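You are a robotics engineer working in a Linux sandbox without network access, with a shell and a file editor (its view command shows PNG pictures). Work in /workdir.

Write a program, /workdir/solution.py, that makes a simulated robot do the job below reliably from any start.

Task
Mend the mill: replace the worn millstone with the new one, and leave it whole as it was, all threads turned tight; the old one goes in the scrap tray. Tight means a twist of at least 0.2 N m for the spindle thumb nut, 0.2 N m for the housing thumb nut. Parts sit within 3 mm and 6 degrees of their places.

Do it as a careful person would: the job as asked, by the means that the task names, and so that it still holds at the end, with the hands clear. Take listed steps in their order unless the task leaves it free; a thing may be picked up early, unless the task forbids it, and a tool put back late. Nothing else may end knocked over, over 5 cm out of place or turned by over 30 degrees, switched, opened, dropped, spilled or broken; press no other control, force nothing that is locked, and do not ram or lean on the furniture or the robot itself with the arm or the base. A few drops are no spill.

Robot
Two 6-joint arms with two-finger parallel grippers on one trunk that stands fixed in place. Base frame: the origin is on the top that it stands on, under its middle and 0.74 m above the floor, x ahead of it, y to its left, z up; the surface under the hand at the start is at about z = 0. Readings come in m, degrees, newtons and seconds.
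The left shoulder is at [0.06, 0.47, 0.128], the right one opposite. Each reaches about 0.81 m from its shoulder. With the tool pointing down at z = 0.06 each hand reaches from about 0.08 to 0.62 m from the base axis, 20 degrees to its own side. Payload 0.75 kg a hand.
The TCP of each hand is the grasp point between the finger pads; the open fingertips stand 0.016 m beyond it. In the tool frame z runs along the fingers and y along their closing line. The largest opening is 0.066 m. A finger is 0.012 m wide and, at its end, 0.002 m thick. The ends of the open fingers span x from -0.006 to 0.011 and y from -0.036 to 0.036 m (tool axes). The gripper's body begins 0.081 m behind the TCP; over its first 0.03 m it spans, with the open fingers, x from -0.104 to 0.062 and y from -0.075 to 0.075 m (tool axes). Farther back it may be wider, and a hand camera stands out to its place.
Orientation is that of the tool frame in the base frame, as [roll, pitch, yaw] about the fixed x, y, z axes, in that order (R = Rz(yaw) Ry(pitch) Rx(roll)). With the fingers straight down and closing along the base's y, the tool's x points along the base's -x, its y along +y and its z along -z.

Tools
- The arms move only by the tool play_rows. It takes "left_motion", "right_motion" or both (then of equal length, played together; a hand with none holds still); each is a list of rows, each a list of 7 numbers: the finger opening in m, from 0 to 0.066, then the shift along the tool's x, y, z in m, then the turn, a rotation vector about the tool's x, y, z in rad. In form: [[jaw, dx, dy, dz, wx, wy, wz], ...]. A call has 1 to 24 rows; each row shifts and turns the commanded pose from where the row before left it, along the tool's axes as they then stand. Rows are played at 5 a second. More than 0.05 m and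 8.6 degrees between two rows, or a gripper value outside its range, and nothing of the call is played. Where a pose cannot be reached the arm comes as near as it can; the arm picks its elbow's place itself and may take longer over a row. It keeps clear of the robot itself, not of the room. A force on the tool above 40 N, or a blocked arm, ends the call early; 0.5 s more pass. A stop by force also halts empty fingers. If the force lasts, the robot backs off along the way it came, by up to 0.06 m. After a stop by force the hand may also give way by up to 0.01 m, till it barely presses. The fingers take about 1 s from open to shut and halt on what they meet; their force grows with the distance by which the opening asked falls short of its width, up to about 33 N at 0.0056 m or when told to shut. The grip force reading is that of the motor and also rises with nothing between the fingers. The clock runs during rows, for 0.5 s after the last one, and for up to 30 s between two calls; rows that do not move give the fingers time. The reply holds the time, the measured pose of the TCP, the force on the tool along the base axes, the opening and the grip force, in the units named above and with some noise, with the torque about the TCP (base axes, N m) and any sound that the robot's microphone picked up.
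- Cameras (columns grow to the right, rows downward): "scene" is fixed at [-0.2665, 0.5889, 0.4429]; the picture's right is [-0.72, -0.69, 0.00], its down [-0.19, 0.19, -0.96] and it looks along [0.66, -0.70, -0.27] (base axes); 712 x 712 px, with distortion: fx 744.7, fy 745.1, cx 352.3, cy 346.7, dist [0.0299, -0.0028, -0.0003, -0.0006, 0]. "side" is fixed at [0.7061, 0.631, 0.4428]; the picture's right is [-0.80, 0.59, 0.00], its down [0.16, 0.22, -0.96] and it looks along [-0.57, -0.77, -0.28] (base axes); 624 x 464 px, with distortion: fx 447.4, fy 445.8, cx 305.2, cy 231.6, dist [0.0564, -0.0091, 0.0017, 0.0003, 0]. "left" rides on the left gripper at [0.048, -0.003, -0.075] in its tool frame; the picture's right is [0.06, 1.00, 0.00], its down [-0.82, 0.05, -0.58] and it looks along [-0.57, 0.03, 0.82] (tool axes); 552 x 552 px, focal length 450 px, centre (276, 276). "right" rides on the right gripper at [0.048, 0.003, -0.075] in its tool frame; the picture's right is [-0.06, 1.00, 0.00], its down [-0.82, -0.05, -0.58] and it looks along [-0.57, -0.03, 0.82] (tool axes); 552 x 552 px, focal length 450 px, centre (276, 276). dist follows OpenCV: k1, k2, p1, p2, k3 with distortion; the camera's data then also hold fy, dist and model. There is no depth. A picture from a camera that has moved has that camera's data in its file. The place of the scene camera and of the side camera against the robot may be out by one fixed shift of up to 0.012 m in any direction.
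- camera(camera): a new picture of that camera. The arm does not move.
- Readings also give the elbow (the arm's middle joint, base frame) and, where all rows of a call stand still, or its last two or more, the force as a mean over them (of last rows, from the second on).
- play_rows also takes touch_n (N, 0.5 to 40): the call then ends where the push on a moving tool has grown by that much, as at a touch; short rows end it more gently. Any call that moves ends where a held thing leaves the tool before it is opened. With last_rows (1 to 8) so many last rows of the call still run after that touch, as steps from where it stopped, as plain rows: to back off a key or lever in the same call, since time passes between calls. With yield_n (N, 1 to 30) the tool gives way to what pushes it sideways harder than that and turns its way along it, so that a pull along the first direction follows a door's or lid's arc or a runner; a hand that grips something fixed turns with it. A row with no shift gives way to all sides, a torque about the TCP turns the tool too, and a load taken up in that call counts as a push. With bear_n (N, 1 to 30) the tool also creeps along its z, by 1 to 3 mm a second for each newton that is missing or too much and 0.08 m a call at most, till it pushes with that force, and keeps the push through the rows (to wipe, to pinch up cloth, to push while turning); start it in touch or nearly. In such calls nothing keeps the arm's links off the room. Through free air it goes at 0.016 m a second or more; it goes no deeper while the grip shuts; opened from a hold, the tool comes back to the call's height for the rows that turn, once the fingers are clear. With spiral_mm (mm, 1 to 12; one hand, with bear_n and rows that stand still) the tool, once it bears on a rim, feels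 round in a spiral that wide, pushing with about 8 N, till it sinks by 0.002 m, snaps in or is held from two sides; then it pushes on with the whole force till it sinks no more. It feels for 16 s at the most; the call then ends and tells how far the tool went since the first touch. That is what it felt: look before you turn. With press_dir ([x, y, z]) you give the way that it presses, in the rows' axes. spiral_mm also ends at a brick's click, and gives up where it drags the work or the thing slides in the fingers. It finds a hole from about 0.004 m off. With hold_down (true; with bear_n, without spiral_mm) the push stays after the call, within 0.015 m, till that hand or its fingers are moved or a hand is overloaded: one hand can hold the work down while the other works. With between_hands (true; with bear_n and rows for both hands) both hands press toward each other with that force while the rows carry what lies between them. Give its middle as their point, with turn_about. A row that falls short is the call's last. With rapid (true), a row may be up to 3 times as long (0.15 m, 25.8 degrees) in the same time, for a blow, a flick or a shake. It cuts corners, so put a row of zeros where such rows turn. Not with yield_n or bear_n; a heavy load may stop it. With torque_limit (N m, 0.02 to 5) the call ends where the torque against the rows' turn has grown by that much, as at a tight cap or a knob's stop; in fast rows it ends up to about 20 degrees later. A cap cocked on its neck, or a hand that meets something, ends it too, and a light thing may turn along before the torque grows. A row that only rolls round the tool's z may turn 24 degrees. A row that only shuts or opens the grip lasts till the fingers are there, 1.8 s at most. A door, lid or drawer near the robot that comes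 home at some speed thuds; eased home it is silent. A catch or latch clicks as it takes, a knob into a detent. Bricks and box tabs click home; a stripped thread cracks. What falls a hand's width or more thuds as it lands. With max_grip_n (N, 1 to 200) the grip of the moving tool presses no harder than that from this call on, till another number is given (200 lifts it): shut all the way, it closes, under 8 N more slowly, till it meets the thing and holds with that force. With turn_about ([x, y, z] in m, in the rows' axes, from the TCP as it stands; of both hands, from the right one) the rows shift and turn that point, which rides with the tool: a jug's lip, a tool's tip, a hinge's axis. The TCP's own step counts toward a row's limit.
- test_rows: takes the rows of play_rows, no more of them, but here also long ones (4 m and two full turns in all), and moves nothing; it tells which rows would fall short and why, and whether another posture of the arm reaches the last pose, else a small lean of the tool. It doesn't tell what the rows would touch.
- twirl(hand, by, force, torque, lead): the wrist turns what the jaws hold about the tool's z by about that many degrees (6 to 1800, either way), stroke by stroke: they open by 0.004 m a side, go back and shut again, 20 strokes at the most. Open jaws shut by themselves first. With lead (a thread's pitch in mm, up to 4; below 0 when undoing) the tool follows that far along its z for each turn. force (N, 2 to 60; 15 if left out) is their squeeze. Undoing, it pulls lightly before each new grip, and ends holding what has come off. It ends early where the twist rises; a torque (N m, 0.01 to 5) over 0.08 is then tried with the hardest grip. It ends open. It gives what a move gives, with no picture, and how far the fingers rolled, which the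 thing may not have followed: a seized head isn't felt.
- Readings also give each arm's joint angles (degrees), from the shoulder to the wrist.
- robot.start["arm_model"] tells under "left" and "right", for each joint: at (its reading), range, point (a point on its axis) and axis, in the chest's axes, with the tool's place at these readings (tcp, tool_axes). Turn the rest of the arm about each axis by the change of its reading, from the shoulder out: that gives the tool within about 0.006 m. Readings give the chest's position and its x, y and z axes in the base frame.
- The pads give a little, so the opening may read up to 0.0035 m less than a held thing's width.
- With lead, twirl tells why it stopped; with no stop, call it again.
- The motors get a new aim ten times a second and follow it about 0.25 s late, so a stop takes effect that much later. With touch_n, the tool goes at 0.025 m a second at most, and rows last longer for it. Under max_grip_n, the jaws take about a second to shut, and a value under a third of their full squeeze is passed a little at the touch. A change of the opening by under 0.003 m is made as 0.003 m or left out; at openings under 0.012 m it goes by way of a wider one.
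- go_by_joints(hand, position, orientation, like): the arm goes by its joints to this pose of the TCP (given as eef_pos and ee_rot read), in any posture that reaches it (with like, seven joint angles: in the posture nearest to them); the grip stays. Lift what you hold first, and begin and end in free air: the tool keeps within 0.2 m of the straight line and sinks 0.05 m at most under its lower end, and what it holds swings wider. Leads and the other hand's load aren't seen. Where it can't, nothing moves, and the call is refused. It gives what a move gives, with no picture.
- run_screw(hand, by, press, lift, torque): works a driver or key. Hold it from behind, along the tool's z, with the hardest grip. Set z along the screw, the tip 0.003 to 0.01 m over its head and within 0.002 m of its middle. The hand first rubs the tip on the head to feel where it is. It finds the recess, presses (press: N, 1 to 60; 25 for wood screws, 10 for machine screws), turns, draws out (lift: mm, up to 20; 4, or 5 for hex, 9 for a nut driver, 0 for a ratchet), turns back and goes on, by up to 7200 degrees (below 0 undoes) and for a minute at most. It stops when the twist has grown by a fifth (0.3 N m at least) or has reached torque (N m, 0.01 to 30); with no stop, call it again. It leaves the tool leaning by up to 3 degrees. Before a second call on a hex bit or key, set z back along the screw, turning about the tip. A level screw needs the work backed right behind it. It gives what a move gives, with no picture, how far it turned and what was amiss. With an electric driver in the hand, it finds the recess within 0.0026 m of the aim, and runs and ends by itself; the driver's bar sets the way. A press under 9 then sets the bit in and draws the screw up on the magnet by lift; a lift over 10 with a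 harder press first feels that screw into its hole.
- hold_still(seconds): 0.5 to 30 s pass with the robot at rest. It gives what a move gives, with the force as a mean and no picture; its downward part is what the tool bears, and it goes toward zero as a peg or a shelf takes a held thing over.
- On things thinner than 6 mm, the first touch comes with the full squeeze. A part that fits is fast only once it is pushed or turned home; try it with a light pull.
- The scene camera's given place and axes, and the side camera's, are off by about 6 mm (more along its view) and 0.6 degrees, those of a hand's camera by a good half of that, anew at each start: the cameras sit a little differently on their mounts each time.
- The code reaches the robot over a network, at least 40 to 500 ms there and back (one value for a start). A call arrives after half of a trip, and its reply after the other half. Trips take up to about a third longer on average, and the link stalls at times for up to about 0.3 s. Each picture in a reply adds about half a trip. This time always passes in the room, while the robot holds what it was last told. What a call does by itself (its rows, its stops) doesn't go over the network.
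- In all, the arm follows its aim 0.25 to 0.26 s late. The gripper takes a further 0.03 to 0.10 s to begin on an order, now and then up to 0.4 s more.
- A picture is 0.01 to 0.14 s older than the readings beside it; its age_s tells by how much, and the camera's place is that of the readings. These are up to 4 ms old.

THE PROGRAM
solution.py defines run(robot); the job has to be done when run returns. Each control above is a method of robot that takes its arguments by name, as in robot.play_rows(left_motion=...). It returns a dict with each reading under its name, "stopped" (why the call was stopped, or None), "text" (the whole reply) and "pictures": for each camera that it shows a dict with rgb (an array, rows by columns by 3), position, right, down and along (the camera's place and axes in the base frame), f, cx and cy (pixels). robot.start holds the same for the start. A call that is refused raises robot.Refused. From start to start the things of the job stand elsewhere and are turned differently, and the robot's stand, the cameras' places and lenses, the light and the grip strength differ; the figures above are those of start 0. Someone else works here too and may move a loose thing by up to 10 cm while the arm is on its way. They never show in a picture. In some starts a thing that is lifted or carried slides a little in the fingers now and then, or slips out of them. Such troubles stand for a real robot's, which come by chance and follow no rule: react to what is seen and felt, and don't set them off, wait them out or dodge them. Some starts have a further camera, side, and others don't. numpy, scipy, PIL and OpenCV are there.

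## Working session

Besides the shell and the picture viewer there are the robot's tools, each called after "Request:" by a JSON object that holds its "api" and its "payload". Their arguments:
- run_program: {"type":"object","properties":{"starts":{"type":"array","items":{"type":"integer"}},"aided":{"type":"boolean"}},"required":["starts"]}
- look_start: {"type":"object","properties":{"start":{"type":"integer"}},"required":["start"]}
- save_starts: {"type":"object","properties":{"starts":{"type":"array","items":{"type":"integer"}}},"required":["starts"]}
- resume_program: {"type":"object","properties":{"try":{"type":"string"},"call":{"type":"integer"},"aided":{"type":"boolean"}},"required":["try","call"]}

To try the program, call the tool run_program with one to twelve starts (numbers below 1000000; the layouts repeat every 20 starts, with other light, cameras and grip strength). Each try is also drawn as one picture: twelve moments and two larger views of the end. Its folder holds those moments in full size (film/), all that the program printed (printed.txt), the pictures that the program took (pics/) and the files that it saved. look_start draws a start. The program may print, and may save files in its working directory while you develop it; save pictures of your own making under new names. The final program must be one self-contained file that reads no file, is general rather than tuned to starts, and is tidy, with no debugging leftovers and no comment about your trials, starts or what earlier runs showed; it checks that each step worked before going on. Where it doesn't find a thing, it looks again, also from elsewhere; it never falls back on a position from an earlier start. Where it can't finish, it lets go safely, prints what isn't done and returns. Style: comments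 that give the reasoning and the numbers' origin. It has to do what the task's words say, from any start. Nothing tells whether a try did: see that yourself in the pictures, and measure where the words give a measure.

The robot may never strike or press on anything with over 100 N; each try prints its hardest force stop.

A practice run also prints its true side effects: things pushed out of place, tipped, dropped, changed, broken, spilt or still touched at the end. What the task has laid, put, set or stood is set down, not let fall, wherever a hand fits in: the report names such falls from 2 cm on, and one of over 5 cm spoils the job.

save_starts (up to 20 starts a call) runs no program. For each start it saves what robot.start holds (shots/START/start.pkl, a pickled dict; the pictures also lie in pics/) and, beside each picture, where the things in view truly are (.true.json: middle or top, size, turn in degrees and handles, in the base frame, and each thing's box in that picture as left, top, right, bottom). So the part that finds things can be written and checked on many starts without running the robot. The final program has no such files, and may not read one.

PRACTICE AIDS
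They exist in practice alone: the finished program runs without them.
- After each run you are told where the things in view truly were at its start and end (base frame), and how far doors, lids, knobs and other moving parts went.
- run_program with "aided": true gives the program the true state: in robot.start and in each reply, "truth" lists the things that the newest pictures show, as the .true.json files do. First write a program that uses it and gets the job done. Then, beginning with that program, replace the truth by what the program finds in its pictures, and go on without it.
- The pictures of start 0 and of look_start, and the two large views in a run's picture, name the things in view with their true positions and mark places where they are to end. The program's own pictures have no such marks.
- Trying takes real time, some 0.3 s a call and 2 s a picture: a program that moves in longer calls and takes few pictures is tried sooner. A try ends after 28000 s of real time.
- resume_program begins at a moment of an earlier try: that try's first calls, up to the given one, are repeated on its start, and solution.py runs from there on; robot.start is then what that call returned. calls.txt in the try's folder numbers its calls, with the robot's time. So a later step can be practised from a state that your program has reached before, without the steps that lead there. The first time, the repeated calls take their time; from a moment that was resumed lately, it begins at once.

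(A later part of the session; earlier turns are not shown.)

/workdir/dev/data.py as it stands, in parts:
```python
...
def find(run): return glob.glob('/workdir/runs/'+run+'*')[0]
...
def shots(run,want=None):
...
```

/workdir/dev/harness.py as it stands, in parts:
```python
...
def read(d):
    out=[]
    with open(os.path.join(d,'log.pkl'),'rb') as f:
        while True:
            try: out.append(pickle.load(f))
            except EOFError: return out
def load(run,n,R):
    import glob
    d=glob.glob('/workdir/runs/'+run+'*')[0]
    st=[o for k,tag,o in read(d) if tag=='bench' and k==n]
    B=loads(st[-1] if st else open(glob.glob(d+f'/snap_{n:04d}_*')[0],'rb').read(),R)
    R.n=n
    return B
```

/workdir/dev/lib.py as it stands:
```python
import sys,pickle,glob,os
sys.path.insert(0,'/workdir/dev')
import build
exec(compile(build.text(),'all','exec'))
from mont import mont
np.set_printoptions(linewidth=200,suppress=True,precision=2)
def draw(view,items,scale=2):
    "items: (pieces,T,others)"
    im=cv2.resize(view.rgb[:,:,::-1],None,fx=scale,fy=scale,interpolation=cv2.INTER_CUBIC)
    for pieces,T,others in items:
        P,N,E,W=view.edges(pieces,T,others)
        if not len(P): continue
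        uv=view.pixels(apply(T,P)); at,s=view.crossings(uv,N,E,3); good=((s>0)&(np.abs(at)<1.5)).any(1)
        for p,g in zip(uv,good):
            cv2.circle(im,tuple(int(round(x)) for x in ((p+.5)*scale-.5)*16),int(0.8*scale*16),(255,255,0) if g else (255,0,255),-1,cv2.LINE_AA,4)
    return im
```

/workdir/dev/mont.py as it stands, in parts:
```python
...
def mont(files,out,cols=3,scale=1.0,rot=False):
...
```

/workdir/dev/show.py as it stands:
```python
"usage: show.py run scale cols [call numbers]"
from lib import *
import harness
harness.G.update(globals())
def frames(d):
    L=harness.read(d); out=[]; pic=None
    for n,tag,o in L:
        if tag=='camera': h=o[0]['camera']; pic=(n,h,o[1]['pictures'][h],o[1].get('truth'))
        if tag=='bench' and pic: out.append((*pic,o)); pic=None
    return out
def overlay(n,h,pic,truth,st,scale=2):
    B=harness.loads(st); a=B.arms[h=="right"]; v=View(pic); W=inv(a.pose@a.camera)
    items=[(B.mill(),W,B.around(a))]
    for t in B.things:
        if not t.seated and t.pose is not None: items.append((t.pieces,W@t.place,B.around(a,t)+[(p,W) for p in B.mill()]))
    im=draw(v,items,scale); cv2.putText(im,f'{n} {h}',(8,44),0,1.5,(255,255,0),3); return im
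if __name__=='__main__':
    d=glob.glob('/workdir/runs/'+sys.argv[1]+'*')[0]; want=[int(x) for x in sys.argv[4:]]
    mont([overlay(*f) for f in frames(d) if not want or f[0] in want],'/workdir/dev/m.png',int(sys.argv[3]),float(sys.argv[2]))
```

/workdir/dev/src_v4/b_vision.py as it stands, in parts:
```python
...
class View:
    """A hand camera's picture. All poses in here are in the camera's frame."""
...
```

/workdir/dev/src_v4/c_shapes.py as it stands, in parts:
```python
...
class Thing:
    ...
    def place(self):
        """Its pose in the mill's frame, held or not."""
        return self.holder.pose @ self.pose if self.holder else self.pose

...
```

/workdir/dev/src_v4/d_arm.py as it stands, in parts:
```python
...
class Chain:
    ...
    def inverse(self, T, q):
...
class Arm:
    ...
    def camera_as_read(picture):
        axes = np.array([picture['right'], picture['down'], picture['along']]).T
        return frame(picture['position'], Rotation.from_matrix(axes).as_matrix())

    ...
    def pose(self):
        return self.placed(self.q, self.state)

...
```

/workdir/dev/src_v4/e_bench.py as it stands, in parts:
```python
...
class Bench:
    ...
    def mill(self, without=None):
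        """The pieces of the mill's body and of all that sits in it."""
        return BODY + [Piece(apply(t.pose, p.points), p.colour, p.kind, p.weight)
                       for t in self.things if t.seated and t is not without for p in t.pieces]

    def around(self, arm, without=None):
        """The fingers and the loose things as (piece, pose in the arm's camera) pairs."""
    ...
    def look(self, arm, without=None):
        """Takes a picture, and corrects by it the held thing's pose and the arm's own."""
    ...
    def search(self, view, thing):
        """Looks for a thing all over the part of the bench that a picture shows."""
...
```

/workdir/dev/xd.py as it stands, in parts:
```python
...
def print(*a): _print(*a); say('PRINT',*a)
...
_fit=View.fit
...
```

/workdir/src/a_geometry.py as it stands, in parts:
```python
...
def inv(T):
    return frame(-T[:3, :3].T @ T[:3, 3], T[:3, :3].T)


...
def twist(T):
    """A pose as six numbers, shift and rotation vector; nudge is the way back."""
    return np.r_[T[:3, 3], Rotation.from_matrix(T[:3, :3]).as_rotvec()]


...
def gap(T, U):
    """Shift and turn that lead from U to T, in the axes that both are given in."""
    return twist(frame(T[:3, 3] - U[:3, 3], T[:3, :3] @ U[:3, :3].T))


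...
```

```bash
cd /workdir/dev && export OMP_NUM_THREADS=1 && grep -h 'look\|search\|sight' ../runs/014_start108/log.txt | awk -F'[][ ]' '$2>=258 && $2<=312' | grep -v 'sight [^h]' | cut -c1-150 | head -50
```

```text
[260 563s r1266] look r True 0.96 270 [ 0.1 -0.1  0.2 -0.  -0.   0. ]
[262 567s r1271] look r False 1.0 21 [-0.1 -0.   0.1  0.2  0.   0. ]
[262 567s r1271] sight housing [ -88.  -226.7   13.5] 6.1 0.0 [([0.127, -0.272, 0.039], -49.0, 7)]
[269 579s r1286] look l True 0.91 244 [-0.2 -0.8  0.3  0.  -0.   0. ]
[271 582s r1289] look l True 0.92 221 [ 0.4  0.7  0.1  0.1 -0.  -0. ]
[271 582s r1300] search housing None [([0.127, -0.272, 0.039], -49.0, 7)]
[273 595s r1314] look l False 0.0 0 [ 0.  -0.1 -0.1 -0.   0.   0. ]
[273 595s r1321] search housing None [([0.127, -0.272, 0.039], -49.0, 7)]
[276 608s r1334] look r True 0.85 231 [ 0.5  0.3  0.1  0.  -0.  -0.1]
[278 610s r1337] look r True 0.88 211 [ 0.  -0.5  0.3 -0.1  0.1  0. ]
[278 610s r1350] search housing None [([0.127, -0.272, 0.039], -49.0, 7)]
[278 610s r1351] search worn stone [  88.5 -230.4   18.4  -29.3    0. ] [([0.404, -0.266, 0.028], -119.0, 0)]
[280 626s r1365] look r False 0.0 0 [ 0.   0.1 -0.1  0.  -0.   0. ]
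[280 626s r1366] search right housing nut [ 129.7 -390.7   14.1  151.3    0. ] [([0.447, 0.354, 0.024], -66.0, 0), ([0.447, -0.426, 0.024], -160.0, 0)
[280 626s r1372] search housing None [([0.127, -0.272, 0.039], -49.0, 7)]
[282 635s r1380] look r True 0.9 209 [ 0.1 -0.2  0.3 -0.  -0.   0. ]
[282 635s r1393] search housing None [([0.127, -0.272, 0.039], -49.0, 7)]
[284 649s r1407] look r True 0.9 212 [ 0.  -0.   0.2  0.  -0.  -0. ]
[284 649s r1420] search housing None [([0.127, -0.272, 0.039], -49.0, 7)]
[286 664s r1435] look r False 0.96 27 [ 0.   0.1 -0.2  0.   0.   0. ]
[286 664s r1445] search housing [-183.  -232.7    0.    43.6    0. ] [([0.127, -0.272, 0.039], -49.0, 7)]
[288 677s r1458] look r True 0.89 70 [-0.7 -0.  -0.4 -0.1  0.1  0.1]
[288 677s r1458] sight housing [-181.4 -232.8    0.1] 43.9 0.28 [([0.127, -0.272, 0.039], -49.0, 7)]
[293 687s r1470] look l True 0.91 245 [-0.2 -0.3  0.1 -0.   0.   0. ]
[295 689s r1474] look l True 0.93 224 [-0.   0.3  0.2 -0.  -0.  -0. ]
[295 689s r1486] search housing None [([0.127, -0.272, 0.039], -49.0, 7)]
[297 704s r1501] look l False 0.0 0 [ 0.1 -0.  -0.1  0.   0.   0. ]
[297 704s r1508] search housing None [([0.127, -0.272, 0.039], -49.0, 7)]
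[300 716s r1520] look r True 0.87 233 [ 0.6  0.4  0.4  0.1 -0.1 -0.1]
[302 719s r1524] look r True 0.86 205 [ 0.  -0.5  0.3 -0.1 -0.  -0. ]
[302 719s r1537] search housing None [([0.127, -0.272, 0.039], -49.0, 7)]
[302 719s r1537] search worn stone [  88.5 -230.4   18.4  -29.3    0. ] [([0.404, -0.266, 0.028], -119.0, 0)]
[304 734s r1552] look r False 0.0 0 [-0.   0.2 -0.   0.1 -0.   0.1]
[304 734s r1552] search right housing nut [ 129.7 -390.7   14.1  151.3    0. ] [([0.447, 0.354, 0.024], -66.0, 0), ([0.447, -0.426, 0.024], -160.0, 0)
[304 734s r1558] search housing None [([0.127, -0.272, 0.039], -49.0, 7)]
[306 743s r1568] look r True 0.92 196 [-0.2 -0.2  0.2  0.1  0.   0. ]
[306 743s r1579] search housing None [([0.127, -0.272, 0.039], -49.0, 7)]
[308 757s r1593] look r True 0.93 219 [ 0.1 -0.   0.2 -0.  -0.  -0. ]
[308 757s r1605] search housing None [([0.127, -0.272, 0.039], -49.0, 7)]
[310 771s r1619] look r False 1.0 29 [ 0.   0.1 -0.2  0.   0.   0. ]
[310 771s r1628] search housing None [([0.127, -0.272, 0.039], -49.0, 7)]
[312 784s r1641] look r True 0.92 206 [ 0.4 -0.  -0.2 -0.  -0.   0. ]
[312 784s r1651] search housing None [([0.127, -0.272, 0.039], -49.0, 7)]
```

```bash
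cd /workdir/runs/013_start101 && python3 - <<'E'
import json
for n in (415,417,429,440,452,463,472,479,510,512,523,534,546,557,566,573):
    d=json.load(open(f'pics/{n}_left.json')); print(n,d['position'],d['along'])
E
awk '$1>=380 && $1<=450 {printf "%s:%s%s ", $1,$2,substr($4,1,1)}' calls.txt; echo; grep 'STEP 11' -A48 ../014_start101/log.txt | tail -38 | cut -c1-200
```

```text
415 [0.2836, 0.1694, 0.2522] [0.4497, -0.3564, -0.8191]
417 [0.2838, 0.1687, 0.2299] [0.4432, -0.3749, -0.8143]
429 [0.2821, 0.1703, 0.2253] [0.4279, -0.3675, -0.8258]
440 [0.2828, 0.1708, 0.2287] [0.4331, -0.3681, -0.8228]
452 [0.2829, 0.1707, 0.2293] [0.4267, -0.3688, -0.8258]
463 [0.2816, 0.1684, 0.2294] [0.4342, -0.3704, -0.8211]
472 [0.2347, 0.4509, 0.1568] [0.5671, 0.0455, -0.8224]
479 [0.231, 0.4519, 0.1527] [0.5682, 0.0485, -0.8214]
510 [0.2852, 0.1674, 0.2496] [0.4343, -0.3499, -0.83]
512 [0.2867, 0.1672, 0.2282] [0.4405, -0.3639, -0.8207]
523 [0.283, 0.1685, 0.2277] [0.4326, -0.3636, -0.8251]
534 [0.283, 0.1679, 0.2268] [0.4378, -0.3643, -0.822]
546 [0.2832, 0.1691, 0.2257] [0.4362, -0.3627, -0.8235]
557 [0.2827, 0.1698, 0.2267] [0.4408, -0.3657, -0.8198]
566 [0.2357, 0.4512, 0.1553] [0.5683, 0.0508, -0.8212]
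573 [0.2356, 0.4495, 0.1519] [0.5556, 0.0491, -0.83]
380:734.2p 381:735.6p 382:735.6c 383:737.1p 384:738.5p 385:740.7p 386:742.2p 387:743.4p 388:745.4p 389:747.0p 390:748.1p 391:750.3p 392:751.7p 393:751.7c 394:753.4p 395:754.8p 396:756.8p 397:758.3p 398:759.7p 399:762.1p 400:763.7p 401:764.8p 402:767.0p 403:768.4p 404:768.5c 405:770.1p 406:771.3p 407:773.5p 408:775.1p 409:776.2p 410:778.4p 411:780.0p 412:781.2p 413:783.3p 414:784.7p 415:784.8c 416:786.4p 417:787.8p 418:790.0p 419:791.5p 420:792.7p 421:794.9p 422:796.4p 423:800.8p 424:800.8c 425:802.3p 426:805.6p 427:807.0p 428:808.0p 429:809.8p 430:809.8c 431:810.9p 432:812.7p 433:813.6p 434:815.4p 435:818.7p 436:818.8c 437:821.2p 438:821.2c 439:823.9p 440:824.0c 441:825.7p 442:829.6p 443:829.6c 444:832.0p 445:832.1c 446:834.9p 447:834.9c 448:837.6p 449:839.9p 450:839.9c 
[377 730s r1653] grip l 0 0.0251 33.0 [-0.   0.2 -0.9  0.1  0.1  0.3]
[378 731s r1656] go l [-32. 382.  43.] err [-0.6 -0.1  1.7  0.1  0.1  0.2] F [-1.2, 1.3, -4.7] 0.0251 L  
[379 732s r1658] go l [-32. 382.  49.] err [-1.5 -0.   1.2  0.   0.2  0.1] F [-0.8, 1.1, -5.2] 0.0251 L  
[380 732s r1659] look l False 0.0 0 [ 0.  0. -0.  0. -0. -0.] left housing nut 0.98 [-0.8  0.1 -0.7  0.1 -0.2  0. ] at [-32.8 382.2  28.4] tilt [ 0.2 -0. ] [([0.282, 0.446, 0.038], -50.0, 0), ([0.315,
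[381 736s r1665] go l [ -0.  76. 177.] err [ 0.3  1.9 -1.7  0.2  0.3  0.4] F [-3.2, 5.3, -2.9] 0.0251  vs seat [ 0.2  2.  48.3] 
[382 736s r1666] look l True 0.71 158 [-0.1 -0.3 -0.  -0.1 -0.   0.1] left housing nut 0.94 [ 0.  -0.   0.1  0.1  0.2  0. ] at [  0.1  77.6 153.2] tilt [ 0.5 -0.3] [([0.316, 0.142, 0.164], -98.0, 0), 
[383 738s r1669] go l [ -0.  76. 154.] err [ 2.1 -1.6  1.5 -0.  -0.3 -0.1] F [1.0, -0.2, 3.2] 0.0251  vs seat [ 2.2 -1.6 28.5] 
[384 738s r1670] look l True 0.71 168 [ 0.2 -0.  -0.1 -0.  -0.   0. ] left housing nut 0.92 [-0. -0. -0.  0.  0.  0.] at [  2.4  74.3 133.4] tilt [-0.3  0.1] [([0.318, 0.139, 0.144], -98.0, 1), ([0.31
[385 740s r1674] go l [ -0.  76. 149.] err [ 1.3 -1.1  1.4  0.  -0.2 -0. ] F [6.5, -7.3, 1.2] 0.0251  vs seat [ 1.4 -1.  23.4] 
[386 741s r1677] go l [ -0.  76. 145.] err [-0.   0.2  1.1 -0.2 -0.2 -0. ] F [4.6, -5.5, 0.6] 0.0251  vs seat [ 0.   0.1 19.1] 
[387 743s r1682] go l [ -0.  76. 136.] err [-0.2 -0.1 -1.3 -0.2 -0.1  0. ] F [2.5, -0.8, 3.2] 0.0251 L vs seat [-0.1 -0.2  7.2] 
[388 745s r1687] go l [ -0.  76. 131.] err [ 0.1 -0.   1.6 -0.2  0.   0.1] F [1.5, -0.3, 8.6] 0.0251 T vs seat [ 0.  -0.2  5.7] 
[389 745s r1688] look l True 0.81 171 [-0.1 -0.1 -0.1  0.1 -0.  -0. ] left housing nut 0.88 [-0.1  0.1 -0.  -0.2 -0.2 -0.1] at [  0.1  75.7 110.6] tilt [-0.3  0.1] [([0.315, 0.141, 0.121], -98.0, 0), 
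[390 746s r1690] grip l 0.042300000000000004 0.0421 0.1 [ 0.2 -0.6 -1.7  0.1  0.1  0. ]
[391 748s r1692] roll l -165 -> -164.2 [ -1.   76.6 128.4] F [-0.9, 1.7, 0.7] M -0.07 0.0362 0.1 
[392 750s r1694] go l [  0.  76. 132.] err [-1.  -0.  -0.5  0.2  0.3  0.6] F [0.0, 0.0, -4.9] 0.0362   
[393 750s r1696] grip l 0 0.0257 33.3 [ 0.9  0.4  3.   0.  -0.1  0.1]
[394 752s r1701] go l [ -0.  76. 132.] err [-0.1 -0.1  0.5 -0.2 -0.1 -0.1] F [2.8, -4.3, 5.1] 0.0257 L  
[395 755s r1714] roll l 165 -> 164.3 [ -0.5  76.5 132.1] F [0.4, -1.1, 2.2] M 0.15 0.0257 33.2 
[396 759s r1719] roll l -165 -> -164.3 [ -0.   76.  131.6] F [2.8, -3.3, 2.7] M -0.06 0.0356 0.0 
[397 763s r1734] roll l 165 -> 164.3 [ -0.1  76.1 130.2] F [1.4, -3.3, 0.2] M 0.09 0.0257 32.9 
[398 767s r1739] roll l -165 -> -164.0 [ -1.1  76.6 130.3] F [1.1, 0.0, -0.3] M -0.12 0.0356 0.2 
[399 772s r1755] roll l 165 -> 164.3 [ -1.7  77.3 129.5] F [-3.8, 4.7, -0.6] M 0.14 0.0254 33.0 
[400 776s r1760] roll l -165 -> -164.2 [ -1.3  76.3 129.4] F [2.3, -2.6, 1.2] M -0.08 0.0365 0.1 
[401 779s r1775] roll l 165 -> 164.3 [ -0.   75.9 128.9] F [2.6, -3.7, 0.2] M 0.07 0.0251 32.6 
[402 783s r1780] roll l -165 -> -164.1 [ -1.1  76.3 128.5] F [2.4, -2.7, -0.6] M -0.04 0.0362 0.1 
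[403 789s r1803] roll l 165 -> 164.4 [ -1.6  77.3 128.1] F [0.4, -1.4, 0.6] M 0.1 0.0251 32.9 
[404 793s r1808] roll l -165 -> -164.0 [ -0.6  76.8 128. ] F [3.9, -5.7, -0.3] M -0.07 0.0362 0.1 
[405 797s r1826] roll l 165 -> 164.4 [ -0.9  76.6 127.5] F [2.3, -4.4, -0.1] M 0.13 0.0251 32.6 
[406 800s r1830] roll l -88 -> -87.3 [ -2.3  77.1 127.4] F [0.9, -1.3, -2.1] M -0.06 0.0362 0.0 
[407 801s r1832] go l [  0.  76. 127.] err [-0.8 -0.3 -0.3  0.1  0.  -0.2] F [4.6, -7.8, 0.2] 0.0362   
[408 807s r1853] roll l 88 -> 87.6 [  0.1  76.5 126.2] F [2.5, -6.0, -1.4] M 0.13 0.0259 33.2 
[409 809s r1857] roll l -88 -> -87.0 [ -0.3  78.1 126.4] F [3.1, -4.8, -1.9] M -0.09 0.0359 0.1 
[410 810s r1858] go l [  0.  76. 127.] err [ 0.   1.8 -0.5  0.2  0.1  0.3] F [-5.3, 7.2, -2.1] 0.0359   
[411 814s r1872] play_rows {'torque_limit': 0.2} | stopped in row 8 (left hand): the torque grew by the amount asked; the commanded pose is now the measured one
[411 814s r1872] roll l 88 -> -42.5 [  0.7  75.6 126.1] F [-0.6, -0.1, 0.2] M -0.31 0.0251 32.9 stopped in row 8 (left hand): the torque grew by the amount 
[412 816s r1875] roll l -30 -> -31.4 [  0.6  75.2 126. ] F [-0.3, -0.5, 0.6] M 0.07 0.0362 0.1 
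[413 816s r1876] roll l -24 -> -25.3 [  1.3  75.3 126.2] F [2.5, -4.1, 1.3] M 0.08 0.0362 0.0 
```

```bash
cd /workdir/dev && export OMP_NUM_THREADS=1 && cat > t25.py <<'E'
from data import *
import json
FITS=[]; _fit=View.fit
def fit(v,*a,**k): r=_fit(v,*a,**k); FITS.append(r); return r
View.fit=fit
def pic(run,n,h):
    p=f'/workdir/runs/{run}/pics/{n:03d}_{h}'; d=json.load(open(p+'.json')); d['rgb']=cv2.imread(p+'.png')[:,:,::-1].copy(); return d
(n,B,v,T),=shots('014_start101',[380]); a=B.arms[0]; ims=[]
print(a.camera_share,twist(inv(a.mount)@a.camera)*1e3)
for n in (415,417,429,440,452,463,510,512,523,534,546,557):
    d=pic('013_start101',n,'left'); a.read=a.camera_as_read(d)@inv(a.mount); a.q=a.chain.inverse(a.read,a.q); B.picture=lambda arm: View(d)
    p=a.pose; FITS.clear(); v=B.look(a); t=a.held
    print(n,v.mill,[(round(float(f[2]),2),int(f[3])) for f in FITS],np.round(gap(a.pose,p)[:3]*1e3,1),'nut',np.round((t.place-t.seat)[:3,3]*1e3,1),np.round(np.degrees(t.place[:2,2]),1),np.round(t.pose[:3,3]*1e3,1))
    if n in(415,429): ims.append(draw(v,[(B.mill(),v.world,B.around(a)),(t.pieces,v.world@t.place,B.around(a,t))])[100:700,250:850])
mont(ims,'m.png',2,1.0)
E
python3 t25.py
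```

```text
0.9381443298969072 [ 0.   -0.32  4.6   3.47  2.84 -3.24]
415 True [(0.93, 100), (0.59, 135)] [-0.5  1.2 -0.5] nut [ 0.2  1.3 49.4] [ 0.2 -0.3] [ 0.3  0.  23. ]
417 True [(0.94, 101), (0.51, 125), (0.66, 156), (0.66, 156)] [-0.6  1.1  0.8] nut [-0.2  0.1 28.6] [-0.5 -0.2] [ 0.4  0.1 22.8]
429 True [(0.96, 104), (0.54, 119)] [ 0.2  0.  -0. ] nut [-3.5  2.3 23.1] [ 0.5 -0.4] [ 0.3  0.1 22.8]
440 True [(0.91, 98), (0.55, 121)] [-0.2  0.   0. ] nut [-2.3  2.9 26.6] [ 0.1 -0.8] [ 0.3  0.1 23. ]
452 True [(0.96, 104), (0.55, 122)] [-0.1  0.  -0. ] nut [-3.1  2.6 27.2] [ 0.6 -0.4] [ 0.3  0.1 22.8]
463 True [(0.91, 99), (0.67, 154)] [-0.2  0.1 -0. ] nut [-3.9  0.4 27.7] [ 0.1 -0.6] [ 0.5  0.1 22.7]
510 True [(0.78, 84), (0.73, 166)] [-0.1 -0.6  0.1] nut [-0.7  0.9 47.8] [ 0.2 -0.8] [ 0.3  0.2 22.1]
512 True [(0.81, 88), (0.69, 164)] [ 0.4  0.  -0.1] nut [ 2.4 -0.7 27.2] [-0.6 -0.2] [ 0.4  0.2 22. ]
523 True [(0.8, 87), (0.57, 130)] [-0.1  0.3 -0.1] nut [-2.3  0.8 26.2] [-0.2 -0.3] [ 0.3  0.2 22. ]
534 True [(0.81, 88), (0.69, 158)] [-0.3  0.5  0.1] nut [-2.   0.5 25.7] [-0.3 -0.1] [ 0.3  0.2 22. ]
546 True [(0.79, 86), (0.7, 153)] [0.4 0.1 0.1] nut [-1.5  2.  24.6] [-0.3 -0.4] [ 0.3  0.2 21.9]
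557 True [(0.77, 84), (0.68, 150)] [-0.2  0.2  0.1] nut [-1.8  2.5 25.9] [-0.3 -0.2] [ 0.2  0.2 22. ]
```

View /workdir/dev/m.png

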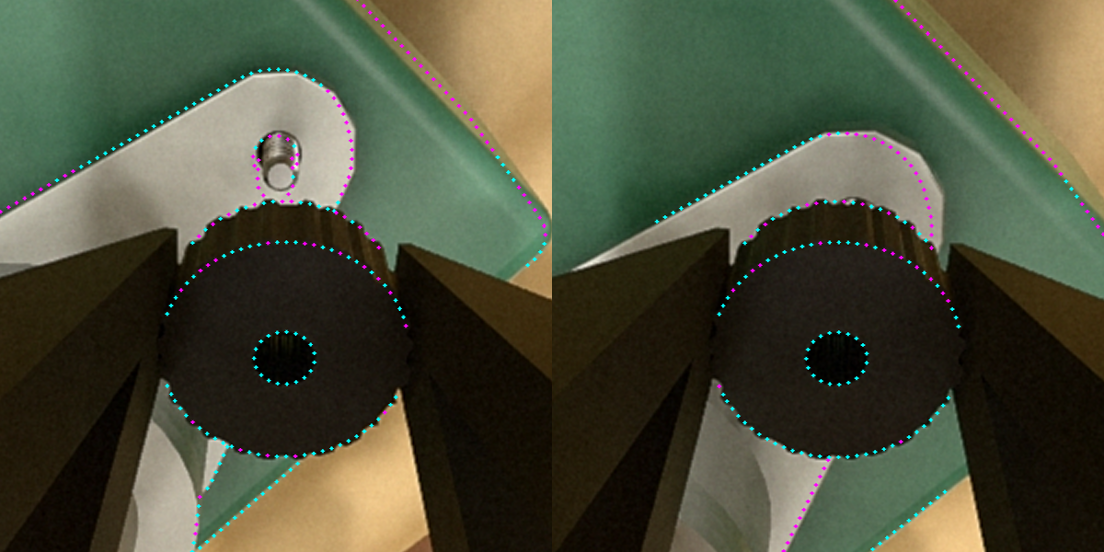

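```bash
cd /workdir/dev && cat > t26.py <<'E'
import glob,re,sys,collections
H=collections.defaultdict(list)
for d in sorted(sum([glob.glob(f'/workdir/runs/{p}*') for p in sys.argv[1:]],[])):
    L=open(d+'/log.txt').read().split('\n'); step=None; P=[]
    def flush():
        if P:
            H[step].append(len(P))
            if len(P)>=3: print(d[-12:],step,len(P)); [print('     ',x) for x in P[:8]]
    for i,l in enumerate(L):
        if 'STEP' in l: flush(); P=[]; step=l.split('STEP')[1][:30] if 'put_on' in l else None
        if step and ' L vs seat' in l and 'vs seat' in L[i-1] and 'vs seat' in L[i-2] and ' L ' not in L[i-1] and ' T ' not in L[i-1] and ' L ' not in L[i-2] and ' go ' in L[i-2]:
            g=lambda s: re.search(r'err \[(.*?)\]',s).group(1).split()[:3]
            P.append(f"{l.split()[0]} e1 {g(L[i-2])} e2 {g(L[i-1])} e3 {g(l)} {l[l.index('vs seat'):]}".replace("'",''))
    flush()
for k,v in H.items(): print(k,sorted(collections.Counter(v).items()))
E
python3 t26.py 011_ 012_ 014_ | cut -c1-130 | tail -120
```

```text
      [414 e1 [-1.2, 1.8, -2.3] e2 [-0., -0.6, 1.3] e3 [1.1, -0.1, 3.] vs seat [-0.2  0.8 11.5] 
/012_start62  12 put_on ['funnel'] 6
      [503 e1 [-1., 0.5, -1.] e2 [1.3, -0.4, 0.3] e3 [0.7, -1.6, 6.2] vs seat [ 1.5 -0.8 12.8] 
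      [506 e1 [-2., -1.2, -0.2] e2 [-0.7, 0.3, 1.] e3 [0.6, 0.3, 5.7] vs seat [ 1.   1.1 12.3] 
      [509 e1 [0.1, -0.3, 0.2] e2 [0., 1.4, 1.7] e3 [0.4, -0.4, 5.] vs seat [ 0.6  0.2 11.7] 
      [514 e1 [0.6, 0.5, 0.1] e2 [0.2, -0., 2.1] e3 [0.4, -0.2, 4.4] vs seat [-0.1 -0.1 10.9] 
      [517 e1 [-0.6, -0.5, 0.1] e2 [0.3, 1., 1.4] e3 [0.4, -0.1, 5.8] vs seat [-0.1  1.3 12.5] 
      [520 e1 [0.1, -0.5, -1.6] e2 [-0.7, 1.1, -0.6] e3 [1., -0.3, -2.1] vs seat [-0.  -1.2  4.2] 
/012_start63  12 put_on ['funnel'] 4
      [460 e1 [0.9, 0.1, -0.4] e2 [-1.1, 0.3, -1.9] e3 [-0.8, -0.4, 5.7] vs seat [-0.5  0.4 12.7] 
      [463 e1 [-0.7, -0.8, 1.3] e2 [-0.1, 1.2, 0.2] e3 [-0., -0.2, 5.1] vs seat [ 1.1  0.3 12.2] 
      [466 e1 [0.3, -2., 0.9] e2 [0.6, 1.1, -0.6] e3 [-0.5, -0.1, 3.6] vs seat [-0.4 -0.6 10.5] 
      [471 e1 [0.7, 1.7, -3.2] e2 [0.1, 1.1, 0.2] e3 [-0.4, -0.1, 1.3] vs seat [ 0.4 -1.4  7.7] 
/012_start64  11 put_on ['left housing nut' 4
      [369 e1 [0.6, -0.6, 0.1] e2 [-0.4, -0.2, 0.2] e3 [-0.1, -0.7, 2.9] vs seat [-0.1 -0.8 11.4] 
      [372 e1 [-1.7, 0.4, -1.5] e2 [0.6, -0.4, -1.1] e3 [1.2, -0.4, 3.3] vs seat [ 1.3  0.1 11.8] 
      [375 e1 [0.8, 0.9, 0.9] e2 [0.6, -0.8, 0.8] e3 [0.1, -1., 2.7] vs seat [-0.3 -0.4 11.2] 
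      [380 e1 [0.2, -1.1, 1.7] e2 [0.2, -0.2, 0.3] e3 [-0.3, -0.3, 2.] vs seat [-0.7  0.6 10.5] 
/012_start65  7 put_on ['new stone'] 20
      [271 e1 [1.1, 0.3, -2.3] e2 [-0.5, -0.2, -1.2] e3 [-0.1, -0.8, 5.3] vs seat [-0.1 -1.1 31.8] 
      [274 e1 [-0.4, 0.6, 1.7] e2 [1.3, 0.3, 3.3] e3 [1.4, -0.4, 5.1] vs seat [ 1.3  0.  31.6] 
      [277 e1 [0.4, 1.4, 1.8] e2 [0.7, 0.2, 0.2] e3 [0.7, -0.7, 5.3] vs seat [ 0.4 -0.2 31.8] 
      [282 e1 [0.9, -0.5, -3.8] e2 [0.9, -0.6, -1.5] e3 [1., -0.9, 5.4] vs seat [ 0.6 -0.2 31.9] 
      [285 e1 [-1.5, 0.8, -0.4] e2 [0.3, 0.1, 0.4] e3 [-0.7, -1.3, 5.3] vs seat [-1.5 -0.7 31.8] 
      [288 e1 [-0.6, 0.8, 0.5] e2 [0.6, -0.2, 1.1] e3 [1.2, -0.8, 5.5] vs seat [ 0.7  0.  32. ] 
      [293 e1 [-0.4, -1.4, 3.2] e2 [-0.6, -0.9, -0.8] e3 [-0.5, -0.3, 5.3] vs seat [-1.1  0.5 31.8] 
      [296 e1 [-0.8, 1., -0.8] e2 [-0.1, 0., -1.5] e3 [1., -1., 5.6] vs seat [ 1.3  0.5 32.1] 
/012_start65  9 put_on ['housing'] 4
      [491 e1 [0.5, 0.9, -2.1] e2 [-0.4, 0.1, -1.2] e3 [-0.4, 0., 5.5] vs seat [-0.1  0.5 20. ] 
      [494 e1 [-0.3, -0.9, 4.5] e2 [-0.4, 0.5, 0.7] e3 [0.5, 0.3, 5.2] vs seat [ 1.1 -0.1 19.7] 
      [497 e1 [0.2, -1.1, 0.6] e2 [1.4, 0.3, 1.9] e3 [-1., 0.9, 5.7] vs seat [-1.1  0.7 20.2] 
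      [502 e1 [0.3, 0.5, -4.8] e2 [1.7, -0.6, -2.4] e3 [-0.2, -0.1, 1.4] vs seat [-0.6 -1.  15.9] 
/012_start65  11 put_on ['left housing nut' 4
      [954 e1 [0.2, -0.7, -1.3] e2 [-1., -0.8, 0.7] e3 [-0., 0.4, 3.2] vs seat [ 0.1  0.3 11.7] 
      [957 e1 [0.3, 1.9, 1.7] e2 [-0.1, -0., 0.3] e3 [-0., -0.3, 3.1] vs seat [-0.4 -1.1 11.6] 
      [960 e1 [-1.6, -0.1, -0.2] e2 [-0.1, -1.3, -0.6] e3 [0.1, -0.4, 4.5] vs seat [ 1.4 -0.9 13. ] 
      [965 e1 [0.7, -1.2, 2.3] e2 [-1.3, -1.3, -1.1] e3 [0.5, -0.5, 2.] vs seat [-0.4  0.  10.5] 
014_start101  10 put_on ['right housing nut 5
      [295 e1 [-0.5, 0.6, -2.4] e2 [-0.9, -0.4, 0.1] e3 [1.1, 0.7, 4.1] vs seat [ 1.2  0.7 12.6] 
      [298 e1 [-0.2, -1.2, -2.] e2 [0.3, 0.5, 1.] e3 [0.2, 0.4, 2.7] vs seat [-0.2  0.3 11.2] 
      [301 e1 [-0.1, 0.7, 1.5] e2 [0., 1.1, 0.5] e3 [-0.1, 1.2, 3.7] vs seat [-0.   0.4 12.2] 
      [306 e1 [-0.4, 0.5, 1.1] e2 [1.2, -0.4, 0.9] e3 [0.5, 1.2, 4.] vs seat [ 0.8  0.2 12.5] 
      [309 e1 [-0.4, -1.2, -1.6] e2 [-1.2, 0.7, 0.7] e3 [0.4, 1.3, 2.3] vs seat [ 0.2  0.2 10.8] 
014_start101  12 put_on ['funnel'] 7
      [479 e1 [-0.7, -2.1, -0.7] e2 [0.6, -1.3, -0.6] e3 [-0.3, 0.1, 5.3] vs seat [ 0.  -0.9 11.8] 
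      [482 e1 [-1.3, 2., 1.2] e2 [0.1, -0.5, 0.2] e3 [0.2, -0.7, 5.7] vs seat [ 0.6 -0.9 12.4] 
      [485 e1 [0.2, 1.2, 0.8] e2 [0.7, -0.2, -1.3] e3 [-0.1, -0.1, 5.2] vs seat [ 0.4 -0.2 12. ] 
      [490 e1 [-0.6, -1., -0.8] e2 [0.2, -1.2, -0.8] e3 [-0.1, -0.1, 4.] vs seat [-0.5  0.1 10.5] 
      [493 e1 [-0.6, 0.5, 1.] e2 [0.1, -0.7, 3.9] e3 [-0.4, -0.9, 5.4] vs seat [ 0.4 -0.4 12.1] 
      [496 e1 [-0.2, 2., -1.] e2 [0.5, -0.8, -1.4] e3 [-0.2, -1.4, 6.2] vs seat [ 0.3 -1.2 12.6] 
      [501 e1 [1.5, -1.4, -0.6] e2 [0.7, -1., -0.9] e3 [-0.9, -1., -0.5] vs seat [-1.   0.2  5.8] 
014_start106  11 put_on ['left housing nut' 4
      [438 e1 [0., -1.2, 0.1] e2 [-0.7, -0.1, -0.7] e3 [0.1, -0.5, 5.4] vs seat [ 0.2 -0.6 13.9] 
      [441 e1 [-1.4, 0.5, -0.] e2 [0.1, -0.7, -0.2] e3 [0.3, -1.2, 5.4] vs seat [ 0.2 -0.5 13.9] 
      [444 e1 [-0.1, 0.4, 0.4] e2 [1., -1.2, -0.5] e3 [0.4, -1., 5.5] vs seat [ 0.3 -0.2 14. ] 
      [449 e1 [-0., -1.8, 0.2] e2 [-0.1, 0., 1.4] e3 [0.4, -0.4, -0.6] vs seat [-0.3  0.6  7.9] 
014_start108  7 put_on ['new stone'] 4
      [184 e1 [-0.2, -0.5, -1.] e2 [-0.5, -0.7, -0.8] e3 [-0., 0., 4.] vs seat [-0.  -0.  30.5] 
      [187 e1 [0.4, 2.4, -2.8] e2 [-0.2, -1.4, 1.5] e3 [0.7, -0.6, 4.5] vs seat [ 0.9  0.3 31. ] 
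      [190 e1 [0.8, 1.4, 0.4] e2 [0.5, -0.6, 4.8] e3 [0., -0.9, 4.4] vs seat [-1.  -0.7 30.9] 
      [195 e1 [1.4, -0.6, 1.1] e2 [0.9, -0.9, -2.1] e3 [0.9, 0.2, -2.7] vs seat [ 0.3  1.4 23.8] 
014_start110  7 put_on ['new stone'] 14
      [186 e1 [-0.1, -0., -1.3] e2 [-1.2, -0.4, -1.4] e3 [0.4, 0.1, 4.4] vs seat [ 0.4  0.1 30.9] 
      [189 e1 [0.5, -0., 0.8] e2 [1.3, -0.6, 3.1] e3 [-1.4, -1.6, 5.9] vs seat [-2.  -2.1 32.4] 
      [192 e1 [-1.8, 0.4, 1.1] e2 [-1.3, -1.4, 2.1] e3 [-0.1, -2.1, 6.1] vs seat [-0.9 -2.5 32.6] 
      [197 e1 [0.6, -0.1, -1.2] e2 [1.6, 0.2, 1.2] e3 [0.6, 0.4, 4.4] vs seat [-0.1  0.2 30.9] 
      [200 e1 [-1., 1., -0.1] e2 [-0., -1.2, 2.5] e3 [-0.1, -1.3, 6.] vs seat [-1.2 -1.7 32.5] 
      [203 e1 [-0.9, 0.6, -0.8] e2 [2.2, 0.3, 0.4] e3 [1., 0.2, 4.5] vs seat [-0.1  0.3 31. ] 
      [208 e1 [-1.2, -0.6, -2.2] e2 [0.8, -1.2, 0.5] e3 [1.2, -0.5, 6.] vs seat [ 2.1 -2.  32.5] 
      [211 e1 [0., 1.4, 0.2] e2 [-0.2, -0.5, 2.2] e3 [-0.1, -1.3, 5.9] vs seat [ 0.6 -2.7 32.4] 
/014_start66  11 put_on ['left housing nut' 4
      [401 e1 [-0.5, -0.1, -0.3] e2 [0.5, -0.3, -0.6] e3 [0.8, -0.2, 3.4] vs seat [ 0.8 -0.2 11.9] 
      [404 e1 [0.1, 1.3, 0.5] e2 [1., 0., 0.3] e3 [0.4, -0.7, 2.9] vs seat [-0.2 -0.7 11.5] 
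      [407 e1 [-1.3, 0.8, -0.5] e2 [1.1, -1.2, -0.7] e3 [0.7, -1.4, 3.1] vs seat [ 0.3 -0.7 11.6] 
      [412 e1 [1.2, -0.6, 1.4] e2 [0.5, -1., -0.6] e3 [0.1, -0.3, -1.1] vs seat [-0.3  0.7  7.4] 
/014_start67  7 put_on ['new stone'] 8
      [192 e1 [0.4, -0.1, -3.3] e2 [-0.6, -0.8, -1.2] e3 [-0.2, -0.1, 4.6] vs seat [-0.1 -0.1 31.1] 
      [195 e1 [-1.1, -0., 0.8] e2 [-1.6, -1., -0.7] e3 [-0.1, -0.5, 4.5] vs seat [ 0.6  0.2 31. ] 
      [198 e1 [1.6, 1.5, 0.4] e2 [1.5, -0.5, 3.1] e3 [0.7, -0.7, 4.8] vs seat [-0.5 -0.5 31.3] 
      [203 e1 [-0.5, 0.3, -2.8] e2 [-0.3, -0.3, 0.5] e3 [0.7, -0.7, 4.2] vs seat [ 0.   0.4 30.7] 
      [206 e1 [-1.3, 0.5, 3.4] e2 [-1.3, -0.9, 1.] e3 [0.7, -1.2, 5.7] vs seat [ 1.9 -2.6 32.2] 
      [209 e1 [-0.2, 0., 0.7] e2 [-1., -0.8, -3.] e3 [0.3, -2., 5.5] vs seat [ 1.4 -3.3 32. ] 
      [214 e1 [-0., 0.2, -2.9] e2 [-0., -0., -1.7] e3 [0.4, -1.2, 5.7] vs seat [ 1.5 -2.6 32.2] 
      [217 e1 [0.8, 0.1, 0.8] e2 [0.4, -0.5, 0.4] e3 [1.2, 0.2, -1.9] vs seat [ 0.1  1.2 24.6] 
/014_start68  7 put_on ['new stone'] 3
      [185 e1 [0.6, -0.1, 0.3] e2 [-0.1, -0.2, -3.1] e3 [-0.5, 0.1, 4.4] vs seat [-0.5 -0.  30.9] 
      [188 e1 [-1.9, 0.7, 0.9] e2 [0.4, -0.9, 1.5] e3 [-0.1, 0., 4.4] vs seat [ 0.8 -0.1 30.9] 
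      [191 e1 [-0., 1.8, -4.6] e2 [0.3, -1.3, 1.4] e3 [-0.1, 0.1, -1.3] vs seat [-0.1  1.3 25.2] 
/014_start68  9 put_on ['housing'] 3
      [292 e1 [2.3, 0.3, -1.4] e2 [0.1, 0.1, -0.8] e3 [-0.8, 0., 3.] vs seat [-0.6  0.3 17.5] 
      [295 e1 [-1.5, -1.1, 3.3] e2 [1.1, 0.4, -2.6] e3 [-0.2, 0.4, 3.5] vs seat [ 0.5  0.2 18. ] 
      [298 e1 [-0.8, -0.7, -0.6] e2 [-0.1, 0.4, 1.6] e3 [0.1, 0.4, 2.3] vs seat [ 0.4 -0.6 16.8] 
/014_start69  10 put_on ['right housing nut 4
      [301 e1 [0.1, 0.4, -2.2] e2 [-0.8, 1.2, -1.] e3 [-0.5, 0.8, 4.4] vs seat [-0.5  0.9 12.9] 
      [304 e1 [-1.4, -0.2, 1.] e2 [-0.8, 0.6, -2.3] e3 [-0.5, 1.2, 4.2] vs seat [-0.2  0.7 12.7] 
      [307 e1 [-0.9, -0.3, 1.1] e2 [-1.1, 1.2, 1.4] e3 [0.6, 0.5, 3.9] vs seat [ 0.8 -0.2 12.4] 
      [312 e1 [1.5, 0., -1.2] e2 [1., -0.1, 1.] e3 [0.6, 0.1, -1.7] vs seat [ 0.  -0.9  6.8] 
/014_start69  12 put_on ['funnel'] 3
      [504 e1 [0.3, -0.4, -2.7] e2 [-0.2, 0.6, 0.1] e3 [-0.5, 0.4, 5.3] vs seat [-0.3 -0.3 11.6] 
      [507 e1 [-0.5, 0.7, 3.] e2 [-0.4, -1.1, 0.6] e3 [-0.9, -0.3, 4.5] vs seat [-0.3 -0.6 10.5] 
      [510 e1 [0.2, 1.3, 2.3] e2 [0.2, -0.9, -2.2] e3 [-1., -1.3, -0.9] vs seat [-0.3 -0.4  5.7] 
/014_start71  8 put_on ['spindle nut'] 7
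      [247 e1 [-1.4, -2., 0.7] e2 [0., -0.6, 0.4] e3 [-0.4, 0.1, 3.6] vs seat [-0.4  0.1 10.1] 
      [250 e1 [-1.8, 0.8, -1.5] e2 [1.2, 0.3, 0.2] e3 [1.2, 0.1, 5.1] vs seat [ 2.1 -0.3 11.6] 
      [253 e1 [0.4, 1.4, 0.] e2 [0.5, -0.9, 1.1] e3 [0.1, -1.5, 5.4] vs seat [ 0.7 -2.5 11.9] 
      [258 e1 [0.6, -0.6, 0.2] e2 [0.4, -0.7, -0.4] e3 [0.5, -0.4, 4.4] vs seat [ 1.2 -0.1 10.9] 
      [261 e1 [0.1, 1.5, 0.1] e2 [1.2, 0.6, -0.] e3 [0.7, -0.3, 5.2] vs seat [ 0.3 -1.5 11.7] 
      [264 e1 [-1.8, -0.6, -1.6] e2 [0., -1.3, 1.5] e3 [1.1, -0.2, 4.2] vs seat [ 1.2  0.8 10.7] 
      [269 e1 [0., -0.3, 1.3] e2 [-0.3, -0.8, 0.9] e3 [0.1, -0.2, 0.9] vs seat [-0.6  1.   7.4] 
/014_start71  11 put_on ['left housing nut' 4
      [430 e1 [1.2, -1., -0.1] e2 [0.6, -0.7, 0.4] e3 [-0., 0.3, 3.6] vs seat [ 0.1  0.2 12.1] 
      [433 e1 [-0.9, 1.5, -2.2] e2 [1.2, -0.3, 1.2] e3 [0.6, 0.2, 4.7] vs seat [ 0.5 -0.9 13.2] 
      [436 e1 [-1.3, -0.3, -0.5] e2 [-0.2, -0.9, 1.1] e3 [0., -1.1, 4.9] vs seat [-1.  -1.2 13.4] 
      [441 e1 [0.7, -0.7, 1.4] e2 [0.9, 0.7, -0.6] e3 [0.8, -0.1, 0.1] vs seat [-0.   0.7  8.6] 
 7 put_on ['new stone'] [(1, 18), (2, 4), (3, 3), (4, 2), (7, 1), (8, 1), (14, 1), (20, 1)]
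 8 put_on ['spindle nut'] [(1, 22), (2, 3), (3, 2), (5, 2), (7, 1)]
 9 put_on ['housing'] [(1, 22), (2, 4), (3, 2), (4, 1)]
 10 put_on ['right housing nut [(1, 20), (2, 7), (4, 1), (5, 1)]
 11 put_on ['left housing nut' [(1, 15), (2, 4), (3, 2), (4, 5), (5, 1), (6, 1), (10, 1)]
 12 put_on ['funnel'] [(1, 18), (2, 2), (3, 1), (4, 1), (5, 1), (6, 1), (7, 2), (8, 1), (10, 1)]
```

```bash
cd /workdir && grep -l spiral dev/*.py runs/*/solution.py 2>/dev/null | head -20; grep -h -i spiral runs/00[3-9]*/log.txt runs/010*/log.txt 2>/dev/null | cut -c1-420 | head -14; ls runs | head -24 | tr '\n' ' '
```

```text
002_start0 003_start0 003_start15 003_start2 003_start9 004_start2 004_start3 005_start0 006_start0 007_start0 008_start0 009_start0 010_start20 010_start22 010_start29 010_start35 011_start40 011_start41 011_start43 011_start44 011_start45 011_start46 011_start47 011_start48 
```

```bash
cd /workdir/dev && cat > t27.py <<'E'
"believed offset of a part from its seat when it is down on the stud = the bias of the vision"
import glob,re,sys,collections,numpy as np
H=collections.defaultdict(list)
for d in sorted(sum([glob.glob(f'/workdir/runs/{p}*') for p in sys.argv[1:]],[])):
    if d[-2:] in('55','65','63'): continue
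    L=open(d+'/log.txt').read().split('\n'); step=None
    for i,l in enumerate(L):
        if 'STEP' in l: step=l.split('STEP')[1][:30] if 'put_on' in l else None
        if step and ' L vs seat' in l and 'vs seat' in L[i-1] and ' L ' not in L[i-1] and ' T ' not in L[i-1] and ' go ' in L[i-2] and ' L ' not in L[i-2]:
            x=[float(v) for v in l[l.index('vs seat')+9:].split(']')[0].split()]
            nxt=L[i+1]; ok=' T ' in nxt or 'touch_n' in nxt or ' look ' in nxt
            H[step,l.split()[4],ok].append(x)
np.set_printoptions(precision=2,suppress=True)
for k,v in sorted(H.items()): v=np.array(v); print(k,len(v),v.mean(0),v.std(0),np.percentile(v[:,2],[0,10,25,50,75,90,100]))
E
python3 t27.py 011_ 012_ 014_
```

```text
(" 10 put_on ['right housing nut", 'r', False) 13 [ 0.13  0.55 12.27] [0.71 0.45 0.56] [11.   11.36 12.1  12.4  12.6  12.86 12.9 ]
(" 10 put_on ['right housing nut", 'r', True) 27 [-0.1   0.13  8.8 ] [0.34 0.44 1.09] [ 6.3   7.46  8.15  9.    9.35 10.1  10.8 ]
(" 11 put_on ['left housing nut'", 'l', False) 35 [ 0.25 -0.29 12.69] [0.84 0.62 0.85] [11.2  11.54 11.85 12.9  13.35 13.9  14.  ]
(" 11 put_on ['left housing nut'", 'l', True) 29 [-0.09  0.2   8.96] [0.45 0.71 1.29] [ 6.6   7.18  7.9   9.    9.8  10.9  11.  ]
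(" 12 put_on ['funnel']", 'l', False) 35 [ 0.15 -0.52 12.26] [0.66 0.81 1.04] [ 9.2  10.78 11.8  12.4  13.   13.46 14.1 ]
(" 12 put_on ['funnel']", 'l', True) 14 [-0.99 -0.05  6.53] [0.55 0.56 1.36] [3.4  4.93 5.85 6.45 7.62 7.84 8.8 ]
(" 12 put_on ['funnel']", 'r', False) 6 [ 0.22  0.42 11.97] [0.99 0.73 0.64] [10.9  11.25 11.62 12.   12.45 12.65 12.8 ]
(" 12 put_on ['funnel']", 'r', True) 13 [ 0.03 -0.35  6.42] [0.52 0.59 0.96] [4.2  5.84 6.   6.2  7.   7.42 8.4 ]
(" 7 put_on ['new stone']", 'l', False) 42 [ 0.25 -0.78 31.31] [0.93 1.1  0.76] [29.2  30.51 30.8  31.05 32.   32.4  32.6 ]
(" 7 put_on ['new stone']", 'l', True) 29 [-0.26  0.47 26.1 ] [0.42 0.59 1.59] [23.   23.78 25.2  26.2  27.4  28.04 28.7 ]
(" 8 put_on ['spindle nut']", 'l', False) 17 [ 0.59 -0.45 10.61] [0.84 0.77 0.82] [ 9.7   9.86 10.   10.1  11.5  11.78 12.2 ]
(" 8 put_on ['spindle nut']", 'l', True) 15 [-0.27  0.17  7.45] [0.48 0.5  0.3 ] [7.   7.04 7.2  7.4  7.65 7.86 7.9 ]
(" 8 put_on ['spindle nut']", 'r', False) 2 [ 0.95 -0.1  11.2 ] [0.85 1.   1.  ] [10.2 10.4 10.7 11.2 11.7 12.  12.2]
(" 8 put_on ['spindle nut']", 'r', True) 15 [-0.45  0.42  7.57] [0.31 0.37 0.45] [6.7  7.24 7.35 7.6  7.6  8.   8.8 ]
(" 9 put_on ['housing']", 'l', False) 4 [ 0.8   0.   18.75] [0.35 0.4  1.15] [17.6  17.6  17.6  18.7  19.85 19.94 20.  ]
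(" 9 put_on ['housing']", 'l', True) 14 [ 0.2   0.23 14.87] [0.45 0.59 1.41] [11.1  13.63 14.4  14.9  15.8  16.42 16.8 ]
(" 9 put_on ['housing']", 'r', False) 4 [ 0.25  0.25 18.12] [1.01 0.25 1.14] [17.   17.15 17.38 17.75 18.5  19.4  20.  ]
(" 9 put_on ['housing']", 'r', True) 13 [ 0.05 -0.15 14.55] [0.5  0.44 1.05] [13.   13.12 13.5  14.7  15.2  15.36 16.8 ]
```

```bash
cd /workdir/dev && export OMP_NUM_THREADS=1 && grep 'scrap tray \[' ../runs/014_start108/log.txt | head -4 | cut -c1-120; grep 'search spindle\|sight spindle' ../runs/014_start100/log.txt | head -8 | cut -c1-150; n=$(grep 'sight scrap tray \[' ../runs/014_start108/log.txt | sed -n 2p | sed 's/\[\([0-9]*\).*/\1/'); python3 - <<E
from data import *
import show
ims=[]
for r,calls in(('014_start108',[$n]),('014_start109',[437]),('014_start100',[273,281,282,283])):
    for f in show.frames(find(r)):
        if f[0] in calls: ims.append(show.overlay(*f))
for f in show.frames(find('014_start108')):
    if f[0] in (278,): ims.append(show.overlay(*f))
mont(ims[:4],'m.png',2,1.0)
E
```

```text
[15 31s r63] search scrap tray [  82.2 -229.3   14.1    2.3    0. ] [([0.385, -0.265, 0.028], -90.0, 0)]
[17 35s r69] sight scrap tray [  71.1 -231.3   13.7] 0.2 0.76 [([0.385, -0.265, 0.028], -90.0, 0)]
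[161 380s r820] sight scrap tray [  86.9 -229.9   15.4] -0.0 0.44 [([0.385, -0.265, 0.028], -90.0, 0)]
[271 582s r1301] sight scrap tray [  72.5 -232.3   14.7] -0.2 0.84 [([0.386, -0.265, 0.028], -90.0, 0)]
[153 350s r748] search spindle nut None [([0.273, 0.25, 0.032], -142.0, 57)]
[155 353s r752] search spindle nut None [([0.273, 0.25, 0.032], -142.0, 57)]
[160 362s r765] search spindle nut None [([0.273, 0.25, 0.032], -142.0, 57)]
[162 365s r771] search spindle nut None [([0.273, 0.25, 0.032], -142.0, 57)]
[165 370s r777] search spindle nut None [([0.273, 0.25, 0.032], -142.0, 57)]
[167 372s r781] search spindle nut None [([0.273, 0.25, 0.032], -142.0, 57)]
[169 375s r785] search spindle nut None [([0.273, 0.25, 0.032], -142.0, 57)]
[171 378s r791] search spindle nut [  64.9  379.4   14.  -135.4    0. ] [([0.273, 0.25, 0.032], -142.0, 57)]
```

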